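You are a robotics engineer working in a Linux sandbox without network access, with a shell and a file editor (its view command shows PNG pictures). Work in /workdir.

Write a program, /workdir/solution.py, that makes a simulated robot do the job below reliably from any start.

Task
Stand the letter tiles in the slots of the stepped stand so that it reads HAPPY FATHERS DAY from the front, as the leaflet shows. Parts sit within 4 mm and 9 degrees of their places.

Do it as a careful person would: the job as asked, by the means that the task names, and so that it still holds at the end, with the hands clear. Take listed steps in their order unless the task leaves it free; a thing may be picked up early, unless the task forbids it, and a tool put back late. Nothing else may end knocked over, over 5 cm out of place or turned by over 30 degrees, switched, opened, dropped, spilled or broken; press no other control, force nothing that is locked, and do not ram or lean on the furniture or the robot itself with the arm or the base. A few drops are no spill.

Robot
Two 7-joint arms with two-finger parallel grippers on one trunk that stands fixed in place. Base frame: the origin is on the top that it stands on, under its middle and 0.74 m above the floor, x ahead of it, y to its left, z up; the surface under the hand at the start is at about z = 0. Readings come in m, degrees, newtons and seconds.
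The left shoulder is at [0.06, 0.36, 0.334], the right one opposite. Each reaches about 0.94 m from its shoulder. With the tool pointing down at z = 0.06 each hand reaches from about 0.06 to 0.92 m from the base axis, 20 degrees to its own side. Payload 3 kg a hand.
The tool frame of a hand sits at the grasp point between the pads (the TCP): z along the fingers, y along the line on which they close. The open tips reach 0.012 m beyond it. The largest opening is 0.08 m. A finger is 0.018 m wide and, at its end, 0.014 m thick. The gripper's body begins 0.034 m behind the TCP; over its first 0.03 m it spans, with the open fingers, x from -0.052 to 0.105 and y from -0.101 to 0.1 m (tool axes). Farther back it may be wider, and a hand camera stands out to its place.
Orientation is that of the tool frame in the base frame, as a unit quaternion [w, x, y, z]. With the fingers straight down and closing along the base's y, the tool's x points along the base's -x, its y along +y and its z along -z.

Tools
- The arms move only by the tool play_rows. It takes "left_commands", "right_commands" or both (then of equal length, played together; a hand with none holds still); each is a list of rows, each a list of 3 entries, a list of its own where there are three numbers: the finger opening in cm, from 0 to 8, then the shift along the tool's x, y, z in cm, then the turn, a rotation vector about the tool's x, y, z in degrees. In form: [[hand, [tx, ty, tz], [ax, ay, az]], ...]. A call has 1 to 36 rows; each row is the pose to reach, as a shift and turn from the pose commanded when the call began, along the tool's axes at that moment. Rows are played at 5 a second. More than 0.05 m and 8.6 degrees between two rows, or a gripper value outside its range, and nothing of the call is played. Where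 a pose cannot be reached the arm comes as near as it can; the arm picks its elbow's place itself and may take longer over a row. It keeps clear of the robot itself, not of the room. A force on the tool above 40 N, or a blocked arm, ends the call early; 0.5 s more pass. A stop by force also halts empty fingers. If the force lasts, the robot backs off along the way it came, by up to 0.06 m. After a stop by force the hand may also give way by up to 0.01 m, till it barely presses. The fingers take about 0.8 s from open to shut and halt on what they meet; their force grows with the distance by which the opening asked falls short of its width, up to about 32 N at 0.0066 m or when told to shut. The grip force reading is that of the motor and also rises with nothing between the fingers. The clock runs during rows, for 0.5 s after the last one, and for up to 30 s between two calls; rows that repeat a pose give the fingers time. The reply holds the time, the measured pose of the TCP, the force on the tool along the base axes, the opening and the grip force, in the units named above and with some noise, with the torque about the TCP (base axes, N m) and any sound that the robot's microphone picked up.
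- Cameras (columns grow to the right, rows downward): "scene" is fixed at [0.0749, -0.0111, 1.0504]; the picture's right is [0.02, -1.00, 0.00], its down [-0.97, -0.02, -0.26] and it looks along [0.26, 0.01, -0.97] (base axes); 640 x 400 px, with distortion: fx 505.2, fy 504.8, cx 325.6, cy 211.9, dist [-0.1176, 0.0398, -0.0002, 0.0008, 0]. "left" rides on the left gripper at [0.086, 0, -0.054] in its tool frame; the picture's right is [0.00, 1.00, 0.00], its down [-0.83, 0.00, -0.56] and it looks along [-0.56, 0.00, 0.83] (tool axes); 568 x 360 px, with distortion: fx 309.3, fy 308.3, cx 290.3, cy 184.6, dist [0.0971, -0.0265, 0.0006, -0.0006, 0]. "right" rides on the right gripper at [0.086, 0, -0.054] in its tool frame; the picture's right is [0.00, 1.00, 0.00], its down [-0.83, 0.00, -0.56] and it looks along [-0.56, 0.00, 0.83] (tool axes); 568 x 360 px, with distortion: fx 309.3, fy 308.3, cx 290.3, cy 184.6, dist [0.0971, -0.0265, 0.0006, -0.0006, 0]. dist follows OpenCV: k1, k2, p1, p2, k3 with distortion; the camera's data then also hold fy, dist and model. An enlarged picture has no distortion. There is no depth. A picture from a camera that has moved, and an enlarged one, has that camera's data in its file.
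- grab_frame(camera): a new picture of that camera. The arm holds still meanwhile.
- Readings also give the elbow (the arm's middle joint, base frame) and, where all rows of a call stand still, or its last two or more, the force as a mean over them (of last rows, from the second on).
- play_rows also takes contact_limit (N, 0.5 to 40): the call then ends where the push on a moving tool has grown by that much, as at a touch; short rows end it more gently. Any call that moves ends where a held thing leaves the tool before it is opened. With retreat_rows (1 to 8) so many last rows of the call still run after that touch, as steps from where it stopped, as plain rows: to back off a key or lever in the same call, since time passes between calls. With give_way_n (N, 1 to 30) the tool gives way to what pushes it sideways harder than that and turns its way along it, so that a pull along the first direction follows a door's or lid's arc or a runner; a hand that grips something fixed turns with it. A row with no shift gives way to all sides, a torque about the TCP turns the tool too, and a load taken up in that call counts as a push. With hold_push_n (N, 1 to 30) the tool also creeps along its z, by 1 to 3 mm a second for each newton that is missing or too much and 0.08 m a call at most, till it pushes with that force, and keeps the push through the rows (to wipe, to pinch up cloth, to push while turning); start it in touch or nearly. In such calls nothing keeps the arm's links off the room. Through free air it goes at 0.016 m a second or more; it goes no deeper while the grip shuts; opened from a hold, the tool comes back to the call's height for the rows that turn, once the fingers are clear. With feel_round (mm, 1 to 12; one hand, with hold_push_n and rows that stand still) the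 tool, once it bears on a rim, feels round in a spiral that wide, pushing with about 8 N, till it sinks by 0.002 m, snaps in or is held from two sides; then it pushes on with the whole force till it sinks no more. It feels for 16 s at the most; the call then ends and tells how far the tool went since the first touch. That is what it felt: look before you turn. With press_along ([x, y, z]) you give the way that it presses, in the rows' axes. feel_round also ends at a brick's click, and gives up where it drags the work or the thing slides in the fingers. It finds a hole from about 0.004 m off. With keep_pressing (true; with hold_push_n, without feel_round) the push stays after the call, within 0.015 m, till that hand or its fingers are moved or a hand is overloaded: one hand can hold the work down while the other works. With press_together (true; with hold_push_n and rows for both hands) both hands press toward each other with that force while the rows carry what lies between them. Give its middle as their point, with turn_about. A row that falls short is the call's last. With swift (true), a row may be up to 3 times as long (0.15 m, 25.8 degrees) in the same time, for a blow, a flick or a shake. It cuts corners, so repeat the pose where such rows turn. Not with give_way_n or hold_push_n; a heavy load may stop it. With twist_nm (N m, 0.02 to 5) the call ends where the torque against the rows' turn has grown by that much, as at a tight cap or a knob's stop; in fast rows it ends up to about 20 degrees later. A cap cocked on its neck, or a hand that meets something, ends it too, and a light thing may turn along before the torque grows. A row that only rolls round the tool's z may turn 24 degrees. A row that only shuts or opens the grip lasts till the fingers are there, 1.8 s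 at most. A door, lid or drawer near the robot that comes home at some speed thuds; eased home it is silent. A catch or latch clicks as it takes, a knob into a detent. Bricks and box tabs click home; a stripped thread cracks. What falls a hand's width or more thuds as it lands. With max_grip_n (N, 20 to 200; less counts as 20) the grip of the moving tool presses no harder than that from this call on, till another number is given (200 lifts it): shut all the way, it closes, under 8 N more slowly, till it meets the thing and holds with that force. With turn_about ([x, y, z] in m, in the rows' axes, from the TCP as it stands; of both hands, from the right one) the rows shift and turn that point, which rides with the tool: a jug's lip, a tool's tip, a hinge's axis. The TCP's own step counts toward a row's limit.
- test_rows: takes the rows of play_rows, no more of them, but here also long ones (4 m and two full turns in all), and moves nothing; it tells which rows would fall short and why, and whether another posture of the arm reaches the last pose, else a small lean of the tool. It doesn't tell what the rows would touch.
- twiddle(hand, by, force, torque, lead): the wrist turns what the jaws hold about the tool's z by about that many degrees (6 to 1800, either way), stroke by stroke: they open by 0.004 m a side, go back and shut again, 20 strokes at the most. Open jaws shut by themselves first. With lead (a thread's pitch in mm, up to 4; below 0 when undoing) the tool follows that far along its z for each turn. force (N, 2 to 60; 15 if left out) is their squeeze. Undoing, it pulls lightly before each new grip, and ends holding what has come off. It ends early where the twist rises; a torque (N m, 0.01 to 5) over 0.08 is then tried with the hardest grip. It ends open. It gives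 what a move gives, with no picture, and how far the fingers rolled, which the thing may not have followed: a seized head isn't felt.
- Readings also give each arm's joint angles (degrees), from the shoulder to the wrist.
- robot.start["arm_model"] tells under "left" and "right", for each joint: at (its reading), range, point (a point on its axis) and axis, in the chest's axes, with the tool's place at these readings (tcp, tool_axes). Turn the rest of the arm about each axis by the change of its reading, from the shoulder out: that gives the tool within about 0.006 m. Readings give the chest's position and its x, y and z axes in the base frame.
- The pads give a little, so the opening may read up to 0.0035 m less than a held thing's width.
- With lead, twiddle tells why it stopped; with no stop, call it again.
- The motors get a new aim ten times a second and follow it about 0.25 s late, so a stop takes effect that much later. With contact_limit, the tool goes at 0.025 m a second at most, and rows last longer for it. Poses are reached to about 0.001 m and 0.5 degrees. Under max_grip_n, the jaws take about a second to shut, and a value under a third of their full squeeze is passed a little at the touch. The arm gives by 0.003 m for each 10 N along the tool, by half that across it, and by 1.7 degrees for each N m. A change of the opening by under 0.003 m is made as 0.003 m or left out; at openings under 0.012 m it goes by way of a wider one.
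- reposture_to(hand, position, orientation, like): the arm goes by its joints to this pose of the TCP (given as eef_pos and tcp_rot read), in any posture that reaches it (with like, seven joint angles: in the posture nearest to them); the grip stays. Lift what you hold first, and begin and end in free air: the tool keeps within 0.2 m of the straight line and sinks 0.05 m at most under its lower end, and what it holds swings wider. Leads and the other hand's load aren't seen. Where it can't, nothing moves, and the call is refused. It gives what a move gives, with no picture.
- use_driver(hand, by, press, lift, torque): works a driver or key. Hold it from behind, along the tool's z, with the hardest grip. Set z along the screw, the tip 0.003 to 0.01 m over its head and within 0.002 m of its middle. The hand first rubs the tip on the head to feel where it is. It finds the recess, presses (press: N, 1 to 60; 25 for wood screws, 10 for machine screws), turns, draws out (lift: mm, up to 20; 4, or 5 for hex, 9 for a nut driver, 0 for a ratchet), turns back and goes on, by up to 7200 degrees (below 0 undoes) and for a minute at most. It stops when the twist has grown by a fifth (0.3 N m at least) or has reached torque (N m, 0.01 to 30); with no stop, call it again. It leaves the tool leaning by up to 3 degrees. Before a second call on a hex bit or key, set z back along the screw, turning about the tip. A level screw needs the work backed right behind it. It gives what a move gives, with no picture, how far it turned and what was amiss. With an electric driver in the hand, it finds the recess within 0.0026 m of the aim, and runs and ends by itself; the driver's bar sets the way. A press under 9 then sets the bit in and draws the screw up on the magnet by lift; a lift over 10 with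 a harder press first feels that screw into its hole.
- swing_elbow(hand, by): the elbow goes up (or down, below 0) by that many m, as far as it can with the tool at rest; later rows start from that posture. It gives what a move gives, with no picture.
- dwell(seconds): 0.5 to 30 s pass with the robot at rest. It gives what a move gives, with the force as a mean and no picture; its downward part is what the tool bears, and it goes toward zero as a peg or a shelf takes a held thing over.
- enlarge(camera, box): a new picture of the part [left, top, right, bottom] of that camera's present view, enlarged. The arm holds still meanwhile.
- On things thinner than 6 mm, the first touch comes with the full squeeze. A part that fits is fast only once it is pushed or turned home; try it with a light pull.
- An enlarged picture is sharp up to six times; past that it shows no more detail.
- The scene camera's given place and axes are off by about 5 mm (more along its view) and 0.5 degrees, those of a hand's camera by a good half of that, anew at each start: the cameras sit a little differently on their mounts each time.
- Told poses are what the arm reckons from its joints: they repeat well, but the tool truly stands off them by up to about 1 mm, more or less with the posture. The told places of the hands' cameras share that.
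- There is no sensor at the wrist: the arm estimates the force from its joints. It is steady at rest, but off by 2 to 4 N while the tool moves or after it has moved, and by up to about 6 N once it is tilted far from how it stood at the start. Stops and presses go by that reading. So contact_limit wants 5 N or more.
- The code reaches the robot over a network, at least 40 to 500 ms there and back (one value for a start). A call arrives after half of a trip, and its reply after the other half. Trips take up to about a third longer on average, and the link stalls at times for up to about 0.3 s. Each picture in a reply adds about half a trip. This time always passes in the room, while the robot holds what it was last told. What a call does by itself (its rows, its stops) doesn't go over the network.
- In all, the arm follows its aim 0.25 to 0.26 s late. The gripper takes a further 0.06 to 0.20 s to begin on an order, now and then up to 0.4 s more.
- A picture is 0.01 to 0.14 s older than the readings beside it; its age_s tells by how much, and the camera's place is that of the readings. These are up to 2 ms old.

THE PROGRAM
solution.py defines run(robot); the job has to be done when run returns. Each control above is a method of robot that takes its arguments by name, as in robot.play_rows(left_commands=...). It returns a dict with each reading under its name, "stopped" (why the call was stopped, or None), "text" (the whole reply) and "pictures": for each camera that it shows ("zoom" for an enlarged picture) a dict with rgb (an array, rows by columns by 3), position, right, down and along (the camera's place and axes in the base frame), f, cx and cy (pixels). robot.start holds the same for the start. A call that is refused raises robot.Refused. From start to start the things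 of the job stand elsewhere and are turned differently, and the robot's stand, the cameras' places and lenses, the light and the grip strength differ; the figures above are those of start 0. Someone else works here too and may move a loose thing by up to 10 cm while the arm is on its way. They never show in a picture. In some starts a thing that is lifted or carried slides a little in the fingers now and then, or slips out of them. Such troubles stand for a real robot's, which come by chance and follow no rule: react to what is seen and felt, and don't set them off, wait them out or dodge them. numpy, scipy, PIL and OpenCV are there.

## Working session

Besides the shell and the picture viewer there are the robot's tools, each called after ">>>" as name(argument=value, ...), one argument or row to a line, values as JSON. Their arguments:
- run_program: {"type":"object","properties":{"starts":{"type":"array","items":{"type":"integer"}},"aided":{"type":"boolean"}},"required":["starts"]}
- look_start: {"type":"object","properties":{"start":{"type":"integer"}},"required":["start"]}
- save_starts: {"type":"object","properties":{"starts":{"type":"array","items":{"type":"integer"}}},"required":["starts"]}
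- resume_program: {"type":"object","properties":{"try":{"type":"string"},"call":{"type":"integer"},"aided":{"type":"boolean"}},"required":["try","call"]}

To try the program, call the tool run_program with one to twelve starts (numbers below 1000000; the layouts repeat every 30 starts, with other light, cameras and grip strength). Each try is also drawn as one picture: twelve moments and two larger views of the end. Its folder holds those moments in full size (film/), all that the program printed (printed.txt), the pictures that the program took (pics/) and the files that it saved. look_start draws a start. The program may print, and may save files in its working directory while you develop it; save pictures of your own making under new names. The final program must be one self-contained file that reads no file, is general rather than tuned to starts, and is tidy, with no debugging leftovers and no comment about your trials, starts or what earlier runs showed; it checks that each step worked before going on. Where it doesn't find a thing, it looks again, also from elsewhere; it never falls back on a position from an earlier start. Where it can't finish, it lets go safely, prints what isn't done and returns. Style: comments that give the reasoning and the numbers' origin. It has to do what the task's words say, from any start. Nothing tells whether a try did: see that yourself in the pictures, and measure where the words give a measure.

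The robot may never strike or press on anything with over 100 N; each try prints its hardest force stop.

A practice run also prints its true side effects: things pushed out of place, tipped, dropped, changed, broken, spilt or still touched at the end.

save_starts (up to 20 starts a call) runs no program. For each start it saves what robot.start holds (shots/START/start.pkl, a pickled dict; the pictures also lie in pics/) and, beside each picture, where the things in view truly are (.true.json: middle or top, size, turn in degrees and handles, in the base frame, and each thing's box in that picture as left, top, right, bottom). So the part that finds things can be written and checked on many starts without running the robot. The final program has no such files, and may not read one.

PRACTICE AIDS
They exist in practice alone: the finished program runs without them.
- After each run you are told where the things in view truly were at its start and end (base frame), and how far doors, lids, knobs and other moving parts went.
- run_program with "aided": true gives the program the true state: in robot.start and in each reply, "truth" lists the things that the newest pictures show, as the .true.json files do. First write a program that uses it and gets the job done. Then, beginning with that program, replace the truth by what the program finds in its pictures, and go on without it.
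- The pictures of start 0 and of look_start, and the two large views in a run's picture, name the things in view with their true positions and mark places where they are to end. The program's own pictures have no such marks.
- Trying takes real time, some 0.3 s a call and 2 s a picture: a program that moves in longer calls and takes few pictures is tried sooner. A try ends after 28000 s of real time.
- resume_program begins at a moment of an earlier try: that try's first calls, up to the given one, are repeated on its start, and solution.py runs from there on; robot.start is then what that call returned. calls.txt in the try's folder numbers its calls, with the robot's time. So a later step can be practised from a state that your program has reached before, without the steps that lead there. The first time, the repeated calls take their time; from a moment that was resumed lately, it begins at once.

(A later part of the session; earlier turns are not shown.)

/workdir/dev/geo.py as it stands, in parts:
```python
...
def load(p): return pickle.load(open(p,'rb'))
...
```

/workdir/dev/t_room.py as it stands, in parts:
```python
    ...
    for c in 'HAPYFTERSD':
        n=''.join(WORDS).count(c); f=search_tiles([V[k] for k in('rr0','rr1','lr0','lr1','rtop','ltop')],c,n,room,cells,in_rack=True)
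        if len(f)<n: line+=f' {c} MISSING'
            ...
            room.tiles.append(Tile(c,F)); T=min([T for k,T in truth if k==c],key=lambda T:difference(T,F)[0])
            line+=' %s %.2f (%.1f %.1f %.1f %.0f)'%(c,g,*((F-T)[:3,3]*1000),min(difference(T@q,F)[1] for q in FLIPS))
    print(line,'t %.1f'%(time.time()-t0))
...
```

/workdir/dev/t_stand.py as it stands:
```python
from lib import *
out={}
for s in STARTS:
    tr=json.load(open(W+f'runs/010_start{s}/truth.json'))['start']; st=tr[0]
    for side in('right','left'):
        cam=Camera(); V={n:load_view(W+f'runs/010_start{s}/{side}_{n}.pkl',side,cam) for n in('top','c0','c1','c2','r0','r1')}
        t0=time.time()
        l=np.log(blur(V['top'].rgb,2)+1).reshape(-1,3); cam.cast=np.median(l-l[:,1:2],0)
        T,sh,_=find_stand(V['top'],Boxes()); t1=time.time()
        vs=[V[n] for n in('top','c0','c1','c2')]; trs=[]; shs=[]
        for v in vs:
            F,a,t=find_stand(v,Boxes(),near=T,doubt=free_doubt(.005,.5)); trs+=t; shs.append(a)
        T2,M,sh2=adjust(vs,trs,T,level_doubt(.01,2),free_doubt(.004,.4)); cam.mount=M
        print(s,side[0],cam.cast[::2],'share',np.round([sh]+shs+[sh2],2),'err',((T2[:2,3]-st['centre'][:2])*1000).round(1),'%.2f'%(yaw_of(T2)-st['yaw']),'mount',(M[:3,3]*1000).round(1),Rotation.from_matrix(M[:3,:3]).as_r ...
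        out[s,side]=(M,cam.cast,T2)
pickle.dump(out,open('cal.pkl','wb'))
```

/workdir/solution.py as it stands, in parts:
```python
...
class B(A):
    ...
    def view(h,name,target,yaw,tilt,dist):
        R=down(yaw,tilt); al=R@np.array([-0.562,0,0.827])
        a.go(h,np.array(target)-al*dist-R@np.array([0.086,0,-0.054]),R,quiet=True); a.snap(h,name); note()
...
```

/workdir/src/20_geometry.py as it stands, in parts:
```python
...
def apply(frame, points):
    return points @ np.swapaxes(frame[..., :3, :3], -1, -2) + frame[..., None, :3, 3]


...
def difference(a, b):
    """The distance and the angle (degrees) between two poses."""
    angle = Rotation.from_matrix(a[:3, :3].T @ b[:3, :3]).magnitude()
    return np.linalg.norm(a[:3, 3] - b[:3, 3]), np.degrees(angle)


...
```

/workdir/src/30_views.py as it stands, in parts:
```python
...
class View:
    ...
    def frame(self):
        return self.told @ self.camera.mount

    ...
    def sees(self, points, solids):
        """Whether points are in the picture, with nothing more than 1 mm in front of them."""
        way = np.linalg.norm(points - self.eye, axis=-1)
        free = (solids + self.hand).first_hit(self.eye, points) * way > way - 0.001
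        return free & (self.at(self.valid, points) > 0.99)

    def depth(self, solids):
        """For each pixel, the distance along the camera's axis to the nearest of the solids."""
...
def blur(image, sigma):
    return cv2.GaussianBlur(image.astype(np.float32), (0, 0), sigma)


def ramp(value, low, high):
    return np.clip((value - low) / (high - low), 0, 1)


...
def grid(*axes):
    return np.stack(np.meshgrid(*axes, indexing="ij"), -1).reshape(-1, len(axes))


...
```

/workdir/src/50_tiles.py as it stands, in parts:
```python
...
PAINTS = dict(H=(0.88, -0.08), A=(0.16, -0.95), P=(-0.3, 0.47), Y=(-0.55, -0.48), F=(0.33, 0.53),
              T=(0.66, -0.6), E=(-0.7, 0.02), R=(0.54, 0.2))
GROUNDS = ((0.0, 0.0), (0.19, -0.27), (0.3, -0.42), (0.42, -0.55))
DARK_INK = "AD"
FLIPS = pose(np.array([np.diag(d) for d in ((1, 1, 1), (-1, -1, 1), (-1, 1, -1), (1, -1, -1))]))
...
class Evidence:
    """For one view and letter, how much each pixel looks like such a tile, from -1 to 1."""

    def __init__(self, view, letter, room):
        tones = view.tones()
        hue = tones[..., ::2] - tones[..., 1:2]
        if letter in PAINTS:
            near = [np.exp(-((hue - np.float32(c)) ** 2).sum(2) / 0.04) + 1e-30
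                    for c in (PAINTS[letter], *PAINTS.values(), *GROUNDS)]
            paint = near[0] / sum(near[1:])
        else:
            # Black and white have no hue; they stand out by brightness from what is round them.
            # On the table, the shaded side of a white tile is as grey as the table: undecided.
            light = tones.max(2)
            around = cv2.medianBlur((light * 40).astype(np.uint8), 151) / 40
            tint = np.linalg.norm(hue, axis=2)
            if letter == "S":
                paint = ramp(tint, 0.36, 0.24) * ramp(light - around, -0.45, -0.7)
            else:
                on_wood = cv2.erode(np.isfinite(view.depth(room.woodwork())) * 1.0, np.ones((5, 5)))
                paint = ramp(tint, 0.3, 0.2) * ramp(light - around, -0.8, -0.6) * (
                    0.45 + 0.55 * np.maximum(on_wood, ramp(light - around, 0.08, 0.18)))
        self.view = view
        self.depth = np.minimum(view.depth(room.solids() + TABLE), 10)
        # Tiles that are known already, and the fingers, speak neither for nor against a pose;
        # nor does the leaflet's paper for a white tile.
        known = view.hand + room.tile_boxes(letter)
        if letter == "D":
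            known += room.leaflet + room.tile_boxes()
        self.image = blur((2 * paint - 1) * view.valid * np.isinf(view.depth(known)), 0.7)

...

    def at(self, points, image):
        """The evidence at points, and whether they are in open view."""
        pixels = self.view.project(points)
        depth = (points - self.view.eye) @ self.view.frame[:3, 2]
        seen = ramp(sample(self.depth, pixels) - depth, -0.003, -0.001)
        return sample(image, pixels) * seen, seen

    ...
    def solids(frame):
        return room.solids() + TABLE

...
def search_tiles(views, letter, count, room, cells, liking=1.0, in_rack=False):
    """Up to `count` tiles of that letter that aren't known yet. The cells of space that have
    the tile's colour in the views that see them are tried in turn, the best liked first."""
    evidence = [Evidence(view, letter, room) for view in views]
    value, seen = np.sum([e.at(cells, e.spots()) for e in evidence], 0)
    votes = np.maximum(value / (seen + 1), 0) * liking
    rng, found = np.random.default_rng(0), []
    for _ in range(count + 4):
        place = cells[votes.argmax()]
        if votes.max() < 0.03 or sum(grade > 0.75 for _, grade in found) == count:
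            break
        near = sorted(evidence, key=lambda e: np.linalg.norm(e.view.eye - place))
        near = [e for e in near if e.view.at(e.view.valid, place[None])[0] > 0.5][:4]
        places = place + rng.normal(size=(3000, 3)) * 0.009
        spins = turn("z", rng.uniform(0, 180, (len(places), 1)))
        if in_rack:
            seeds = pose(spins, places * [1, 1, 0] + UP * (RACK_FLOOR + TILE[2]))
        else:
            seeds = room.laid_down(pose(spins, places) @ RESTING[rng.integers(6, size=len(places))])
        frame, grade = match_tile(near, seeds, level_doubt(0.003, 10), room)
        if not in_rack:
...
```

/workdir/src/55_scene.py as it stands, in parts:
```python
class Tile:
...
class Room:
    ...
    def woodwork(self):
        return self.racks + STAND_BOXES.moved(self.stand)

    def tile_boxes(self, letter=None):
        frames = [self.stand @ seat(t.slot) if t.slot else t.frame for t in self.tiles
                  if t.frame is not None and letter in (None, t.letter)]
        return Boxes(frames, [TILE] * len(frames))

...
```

View /workdir/pics/m.png

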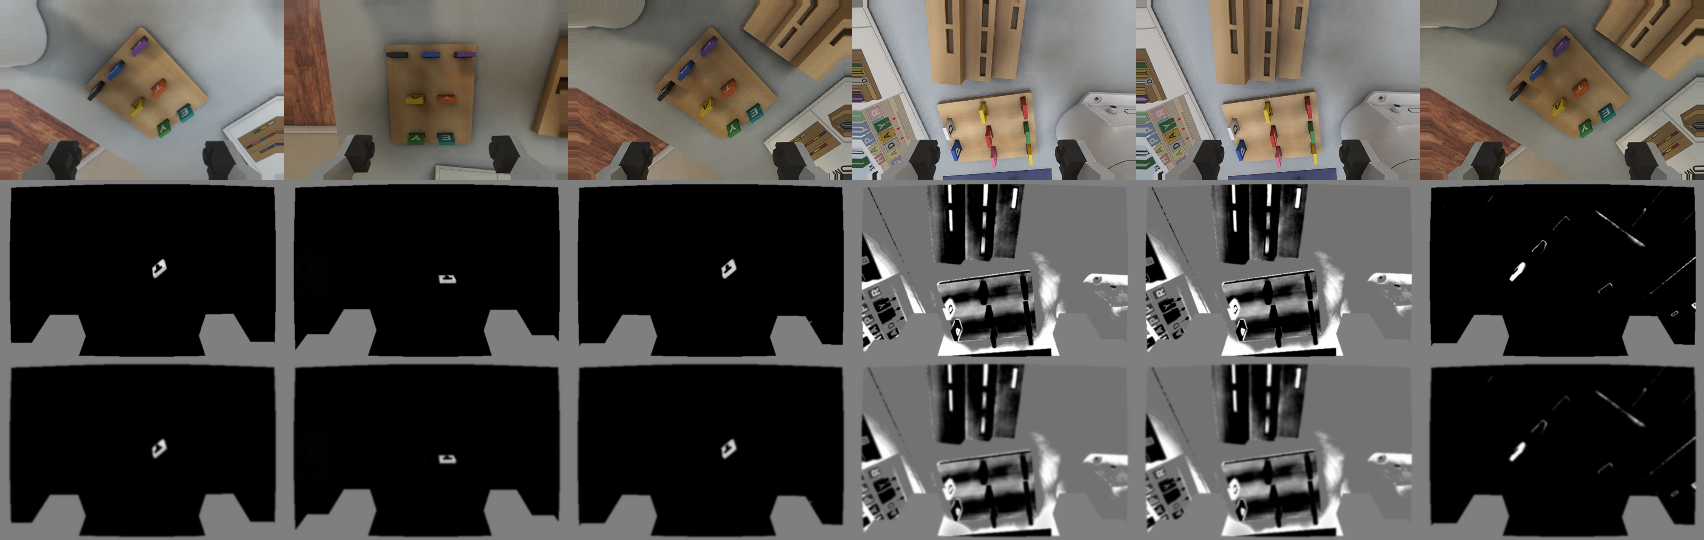

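```bash
cd /workdir && python3 - <<'E'
p='src/50_tiles.py'; s=open(p).read()
a=s.index('    def __init__(self, view, letter, room):'); b=s.index('    def at(self, points, image)')
s=s[:a]+'''    def __init__(self, view, letter, room, distance):
        self.view, self.millimetre = view, 0.001 * view.focal[0] / distance
        self.depth = np.minimum(view.depth(room.solids() + TABLE), 10)
        paint = self.paint(letter, room).astype(np.float32)
        stroke = cv2.getStructuringElement(cv2.MORPH_ELLIPSE, (int(3 * self.millimetre) * 2 + 1,) * 2)
        paint = cv2.morphologyEx(paint, cv2.MORPH_CLOSE, stroke)     # paints the letter over
        # Tiles that are known already, and the fingers, speak neither for nor against a pose;
        # nor do the leaflet's paper and the letters of the others for a white tile.
        known = view.hand + room.tile_boxes(letter)
        if letter == "D":
            known += room.leaflet + room.tile_boxes()
        self.image = blur((2 * paint - 1) * view.valid * np.isinf(view.depth(known)), 0.7)

    def paint(self, letter, room):
        tones = self.view.tones()
        hue = tones[..., ::2] - tones[..., 1:2]
        if letter in PAINTS:
            near = [np.exp(-((hue - np.float32(c)) ** 2).sum(2) / 0.04) + 1e-30
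                    for c in (PAINTS[letter], *PAINTS.values(), *GROUNDS)]
            return near[0] / sum(near[1:])
        # Black and white have no hue; they stand out by brightness from what is round them.
        tint, light = np.linalg.norm(hue, axis=2), tones.max(2)
        light = light - cv2.medianBlur((light * 40).astype(np.uint8), 151) / 40
        if letter == "S":
            return ramp(tint, 0.36, 0.24) * ramp(light, -0.45, -0.7)
        # Wood throws half its tint on a white face. On the table, the shaded side of a white
        # tile is as grey as the table, so grey counts as undecided there.
        on_wood = cv2.erode(np.isfinite(self.view.depth(room.woodwork())) * 1.0, np.ones((5, 5)))
        wood_tint = np.median(tint[on_wood > 0]) if on_wood.sum() > 5000 else 0.33
        return (ramp(tint / wood_tint, 0.8, 0.55) * ramp(light, -0.65, -0.45)
                * (0.45 + 0.55 * np.maximum(on_wood, ramp(light, 0.08, 0.18))))

    def spots(self):
        """The evidence without specks, and without areas far larger than a tile. Smeared over
        35 mm, a tile's own evidence comes to 0.2 at most."""
        large = blur(np.maximum(self.image, 0), 35 * self.millimetre)
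        return np.minimum(blur(self.image, 1.5 * self.millimetre), ramp(large, 0.4, 0.25))

'''+s[b:]
s=s.replace("Evidence(view, letter, room) for","Evidence(view, letter, room, view.eye[2]) for")
s=s.replace("[0] > 0.5][:4]","[0] > 0.5][:3]")
s+='''

def glyph(letter):
    """The letter in plain strokes, as on a tile's face at a pixel a millimetre: 20 mm high,
    17 mm wide, and 5 mm above the middle."""
    page = np.zeros((200, 200), np.uint8)
    cv2.putText(page, letter, (30, 160), cv2.FONT_HERSHEY_SIMPLEX, 5, 255, 22)
    x, y, width, height = cv2.boundingRect(page)
    ink = cv2.resize(page[y:y + height, x:x + width], (18, 20), interpolation=cv2.INTER_AREA)
    return blur(np.pad(ink, ((7, 17), (7, 7))) * (-1.0 if letter in DARK_INK else 1.0), 1.2)


def read_face(view, frame, letter, solids):
    """How well the front of a tile at this pose shows the letter (a correlation), and how much
    ink is on it; None if the view doesn't show that face."""
    face = grid(np.arange(0.0215, -0.022, -0.001), [-TILE[1]], np.arange(-0.0155, 0.016, 0.001))
    face = face[:, ::-1]
    way = view.eye - frame[:3, 3]
    seen = view.sees(apply(frame, face), solids) & (abs(face) < TILE - [0.003, -1, 0.003]).all(1)
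    if -way @ frame[:3, 1] < 0.25 * np.linalg.norm(way) or seen.sum() < 500:
        return None
    light = blur(view.at(view.tones().mean(2), apply(frame, face)).reshape(44, 32), 0.8).ravel()
    return np.corrcoef(light[seen], glyph(letter).ravel()[seen] + 1e-9 * face[seen, 0])[0, 1], light[seen].std()
'''
open(p,'w').write(s)
p='dev/t_room.py'; s=open(p).read()
s=s.replace("('rr0','rr1','lr0','lr1','rtop','ltop')","('rr0','rr1','lr0','lr1')")
s=s.replace("line+=' %s %.2f (%.1f %.1f %.1f %.0f)'%(c,g,*((F-T)[:3,3]*1000),min(difference(T@q,F)[1] for q in FLIPS))","""line+=' %s %.2f (%.0f %.0f)'%(c,g,difference(T,F)[0]*1000,min(difference(T@q,F)[1] for q in FLIPS))
            F=min([F@q for q in FLIPS],key=lambda F:difference(F,T)[1]); room.tiles.pop()
            for k in('rr0','rr1','lr0','lr1'):
                for i,q in enumerate(FLIPS):
                    r=read_face(V[k],F@q,c,room.solids()+TABLE)
                    if r: reads.setdefault((c,i),[]).append(r)
            room.tiles.append(Tile(c,F))""").replace("ims=[]","ims=[]; reads={}")
s+="\nfor c in 'HAPYFTERSD': print(c,*[f'| {i}: '+str(np.percentile(np.array(reads[c,i]),[0,50,100],axis=0).T.round(2).tolist()) for i in range(4) if (c,i) in reads])\n"
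open(p,'w').write(s)
E
cd dev && python3 t_room.py
```

```text
12 racks [ 0.334 -0.269  0.336  0.277] leaf [ 0.546 -0.002] -89.6 0.93 [0.001 0.438] t 1.5
 H 0.83 (1 0) H 0.82 (0 0) A 0.89 (1 1) A 0.79 (1 0) A 0.69 (2 0) P 0.91 (1 1) P 0.87 (1 0) Y 0.93 (1 0) Y 0.88 (1 0) F 0.81 (0 0) T 0.66 (0 0) E 0.98 (1 0) R 0.88 (1 1) S 0.92 (1 1) D 0.90 (1 0) t 10.1
20 racks [ 0.333 -0.268  0.335  0.277] leaf [ 0.524 -0.05 ] -96.0 0.93 [0.002 0.184] t 1.4
 H 0.82 (2 1) H 0.80 (1 1) A 0.94 (2 1) A 0.86 (2 0) A 0.75 (1 0) P 0.93 (1 2) P 0.88 (1 1) Y 0.88 (1 0) Y 0.82 (2 0) F 0.79 (2 0) T 0.82 (1 0) E 0.85 (1 0) R 0.89 (1 0) S 0.88 (2 1) D 0.89 (1 0) t 9.8
24 racks [ 0.335 -0.218  0.333  0.327] leaf [0.481 0.092] -90.6 0.57 [0.002 0.151] t 1.4
 H 0.87 (2 1) H 0.85 (2 1) A 0.88 (1 0) A 0.83 (2 0) A 0.77 (3 0) P 0.87 (1 1) P 0.82 (2 1) Y 0.90 (2 0) Y 0.82 (2 1) F 0.89 (1 0) T 0.89 (1 1) E 0.98 (1 0) R 0.88 (3 1) S 0.91 (1 1) D 0.94 (2 0) t 10.0
36 racks [ 0.339 -0.365  0.332  0.18 ] leaf [ 0.504 -0.181] -80.0 0.91 [0.001 0.187] t 1.4
 H 0.85 (1 2) H 0.83 (0 1) A 0.86 (1 1) A 0.84 (0 1) A 0.72 (2 1) P 0.94 (1 0) P 0.88 (0 1) Y 0.93 (0 1) Y 0.75 (1 1) F 0.93 (1 2) T 0.87 (0 0) E 0.95 (0 0) R 0.93 (1 0) S 0.89 (1 1) D 0.94 (2 1) t 9.1
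53 racks [ 0.285 -0.218  0.287  0.327] leaf [0.454 0.137] -87.8 0.93 [0.001 0.187] t 1.1
 H 0.97 (1 0) H 0.94 (1 1) A 0.90 (1 1) A 0.87 (1 0) A 0.79 (1 0) P 0.88 (1 1) P 0.84 (1 1) Y 0.97 (1 2) Y 0.80 (1 1) F 0.82 (2 2) T 0.90 (1 0) E 0.98 (0 0) R 0.97 (1 0) S 0.86 (2 1) D 0.91 (1 0) t 8.1
67 racks [ 0.334  0.278  0.336 -0.268] leaf [ 0.498 -0.103] -89.2 0.93 [0.001 0.492] t 1.1
 H 0.80 (1 1) H 0.79 (1 2) A 0.89 (1 2) A 0.78 (2 0) A 0.69 (0 0) P 0.87 (0 0) P 0.81 (0 0) Y 0.90 (1 3) Y 0.88 (1 0) F 0.85 (0 0) T 0.82 (1 1) E 0.95 (1 0) R 0.85 (1 0) S 0.88 (1 1) D 0.94 (0 0) t 8.2
H | 0: [[0.83, 0.87, 0.91], [0.29, 0.33, 0.35]] | 2: [[-0.12, -0.04, -0.03], [0.29, 0.33, 0.35]]
A | 0: [[0.66, 0.71, 0.76], [0.15, 0.21, 0.26]] | 2: [[0.25, 0.35, 0.4], [0.15, 0.21, 0.26]]
P | 0: [[0.85, 0.88, 0.9], [0.31, 0.33, 0.35]] | 2: [[-0.52, -0.5, -0.46], [0.31, 0.33, 0.35]]
Y | 0: [[0.83, 0.87, 0.89], [0.3, 0.32, 0.35]] | 2: [[-0.12, -0.07, -0.03], [0.3, 0.32, 0.35]]
F
T | 0: [[0.76, 0.81, 0.86], [0.22, 0.27, 0.31]] | 2: [[-0.18, -0.08, -0.04], [0.22, 0.27, 0.31]]
E | 0: [[0.77, 0.83, 0.88], [0.27, 0.3, 0.33]] | 2: [[-0.11, -0.05, -0.01], [0.27, 0.3, 0.33]]
R | 0: [[0.65, 0.71, 0.74], [0.2, 0.2, 0.22]] | 2: [[-0.48, -0.46, -0.43], [0.2, 0.2, 0.22]]
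S
D | 0: [[0.7, 0.83, 0.88], [0.22, 0.27, 0.35]] | 2: [[0.18, 0.25, 0.35], [0.22, 0.27, 0.35]]
```

```bash
cd /workdir/dev
python3 - <<'E'
from lib import *
st=pickle.load(open(W+'shots/0/start.pkl','rb'))
for side in('left','right'): print(side,[(j['range']) for j in st['arm_model'][side]['joints']] if 'joints' in st['arm_model'][side] else st['arm_model'][side])
for s in(53,36,12):
  for n in('top','leaf','c0','c1','c2','r0','r1'):
    d=pickle.load(open(W+f'runs/010_start{s}/right_{n}.pkl','rb'))['st']; print(s,n,d['right_eef_pos'],d['right_joint angles'],d['right_elbow'])
print(open(W+'runs/010_start53/printed.txt').read()[:600])
print(d.keys())
E
grep -n "falls\|fall short\|short" ../runs/010_start53/calls.txt | head -5; head -c 600 ../runs/010_start53/calls.txt
```

```text
left {'at': [-6.34, -17.07, 26.61, 138.22, 8.97, 57.46, 14.41], 'range': [[-164.0, 164.0], [-99.0, 99.0], [-164.0, 164.0], [6.0, 174.0], [-164.0, 164.0], [-33.0, 179.0], [-209.0, 119.0]], 'point': [[0.06, 0.36, 0.0], [0.06, 0.36, 0.0], [-0.0322, 0.3497, 0.3021], [0.042, 0.3208, 0.3238], [0.3948, 0.217, 0.1859], [0.3948, 0.217, 0.1859], [0.48, 0.1951, 0.0789]], 'axis': [[0.0, 0.0, -1.0], [-0.1105, 0.9939, 0.0], [0.2917, 0.0324, -0.9559], [0.3268, 0.9359, 0.1315], [-0.8165, 0.2095, 0.538], [0.2486, 0.9686, 0.0], [0.0001, 0.0, 1.0]], 'slides': [False, False, False, False, False, False, False], 'tcp': [0.48, 0.1951, -0.0211], 'tool_axes': [[-1.0, -0.0004, 0.0001], [-0.0004, 1.0, 0.0], [-0.0001, 0.0, -1.0]]}
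right {'at': [8.78, -9.76, 4.62, 125.68, 0.86, 63.97, 12.93], 'range': [[-164.0, 164.0], [-99.0, 99.0], [-164.0, 164.0], [6.0, 174.0], [-164.0, 164.0], [-33.0, 179.0], [-209.0, 119.0]], 'point': [[0.06, -0.36, 0.0], [0.06, -0.36, 0.0], [0.007, -0.3682, 0.3115], [0.0861, -0.3492, 0.3254], [0.4575, -0.2626, 0.2316], [0.4575, -0.2626, 0.2316], [0.5435, -0.2428, 0.1247]], 'axis': [[0.0, 0.0, 1.0], [-0.1526, 0.9883, 0.0], [-0.1676, -0.0259, 0.9855], [-0.2305, 0.973, -0.0136], [0.8764, 0.2015, -0.4375], [-0.2241, 0.9746, -0.0001], [0.0015, 0.0002, -1.0]], 'slides': [False, False, False, False, False, False, False], 'tcp': [0.5436, -0.2428, 0.0247], 'tool_axes': [[-1.0, -0.0004, -0.0015], [-0.0004, 1.0, 0.0002], [0.0015, 0.0002, -1.0]]}
53 top [0.3453, 0.0001, 0.4676] [-0.2, -9.3, 40.2, 105.1, 21.5, 101.8, 39.2] [0.0721, -0.3071, 0.656]
53 leaf [0.4212, 0.0496, 0.4116] [1.6, -1.0, 45.4, 106.9, 4.4, 77.3, 45.9] [0.111, -0.3, 0.6511]
53 c0 [0.2199, 0.0714, 0.2476] [8.9, -17.7, 56.9, 143.5, 40.1, 48.5, 82.5] [-0.003, -0.2999, 0.649]
53 c1 [0.1902, -0.0003, 0.2163] [26.1, -25.1, 46.9, 156.1, 26.0, 44.5, 5.7] [-0.041, -0.3422, 0.6439]
53 c2 [0.2455, 0.0459, 0.2308] [24.7, -6.1, 46.4, 139.0, -16.6, 55.2, -53.9] [0.0562, -0.2961, 0.6541]
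53 r0 [0.2304, 0.186, 0.2387] [34.1, 20.6, 43.4, 110.1, -19.3, 66.8, 6.2] [0.167, -0.2191, 0.6092]
53 r1 [0.2305, 0.1858, 0.2398] [34.0, 20.5, 43.4, 110.1, -19.1, 66.9, 6.4] [0.1659, -0.22, 0.6091]
36 top [0.346, -0.0005, 0.467] [0.5, -9.4, 39.4, 105.4, 21.5, 101.4, 39.2] [0.0708, -0.3078, 0.656]
36 leaf [0.4216, -0.0883, 0.4114] [-4.9, -21.0, 35.5, 123.8, 14.6, 78.5, 24.6] [0.0139, -0.308, 0.6529]
36 c0 [0.2837, -0.0687, 0.2473] [2.0, -33.9, 45.1, 155.6, 45.5, 60.2, 59.7] [-0.0699, -0.306, 0.629]
36 c1 [0.2543, -0.139, 0.2167] [21.4, -41.8, 33.2, 170.6, 28.7, 49.9, -17.0] [-0.1041, -0.376, 0.6161]
36 c2 [0.31, -0.0936, 0.2301] [22.4, -24.9, 33.0, 158.1, -9.0, 46.1, -76.2] [-0.0219, -0.345, 0.6501]
36 r0 [0.2715, 0.1269, 0.2453] [19.6, 8.2, 47.4, 124.1, -4.8, 55.4, 24.9] [0.134, -0.269, 0.639]
36 r1 [0.3205, 0.1805, 0.2372] [22.5, 26.6, 41.4, 104.1, 2.5, 66.1, 61.4] [0.221, -0.2342, 0.5891]
12 top [0.3455, 0.0007, 0.4678] [5.6, -8.5, 35.0, 105.2, 21.0, 101.3, 40.1] [0.0748, -0.3111, 0.6569]
12 leaf [0.4215, 0.0825, 0.4116] [10.0, 4.8, 41.0, 101.6, 1.1, 77.8, 50.9] [0.1381, -0.2912, 0.6441]
12 c0 [0.3452, 0.1038, 0.2485] [14.1, 5.7, 41.4, 127.5, 15.2, 46.3, 90.2] [0.1371, -0.284, 0.6419]
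12 c1 [0.3166, 0.0327, 0.2165] [14.8, -4.7, 42.1, 141.6, 4.9, 41.9, 8.0] [0.08, -0.2971, 0.654]
12 c2 [0.3716, 0.0791, 0.2309] [14.3, 12.5, 47.2, 122.5, -33.5, 59.6, -53.8] [0.164, -0.271, 0.6301]
12 r0 [0.271, 0.2273, 0.2459] [35.0, 25.4, 39.4, 102.7, -15.3, 62.7, 35.0] [0.1879, -0.2059, 0.5921]
12 r1 [0.3198, 0.2802, 0.2388] [39.4, 40.9, 32.6, 79.2, -0.7, 73.6, 67.1] [0.2319, -0.161, 0.5271]

dict_keys(['stopped', 'text', 'clock', 'left_eef_pos', 'left_tcp_rot', 'left_contact_force', 'left_torque', 'left_grip_width', 'left_grip_force', 'left_joint angles', 'left_elbow', 'right_eef_pos', 'right_tcp_rot', 'right_contact_force', 'right_torque', 'right_grip_width', 'right_grip_force', 'right_joint angles', 'right_elbow', 'chest position', 'chest axes', 'truth', "left joints allow a turn about the tool's z of", "right joints allow a turn about the tool's z of", 'taken'])
1 1.2 s play_rows
2 5.1 s play_rows
3 6.3 s play_rows
4 10.2 s play_rows
5 10.2 s grab_frame
6 14.7 s play_rows
7 14.7 s grab_frame
8 16.7 s play_rows
9 16.7 s grab_frame
10 19.6 s play_rows
11 19.6 s grab_frame
12 22.6 s play_rows
13 22.7 s grab_frame
14 25.8 s play_rows
15 25.9 s grab_frame
16 28.1 s play_rows
17 28.1 s grab_frame
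18 28.9 s play_rows
19 29.0 s grab_frame
20 32.0 s play_rows
21 35.3 s play_rows
22 40.5 s play_rows
23 40.5 s grab_frame
24 42.7 s play_rows
25 42.7 s grab_frame
26 45.7 s play_rows
27 45.8 s grab_frame
28 48.8 s play_rows
29 48.8 s grab_frame
30 51.8 s play_rows
```

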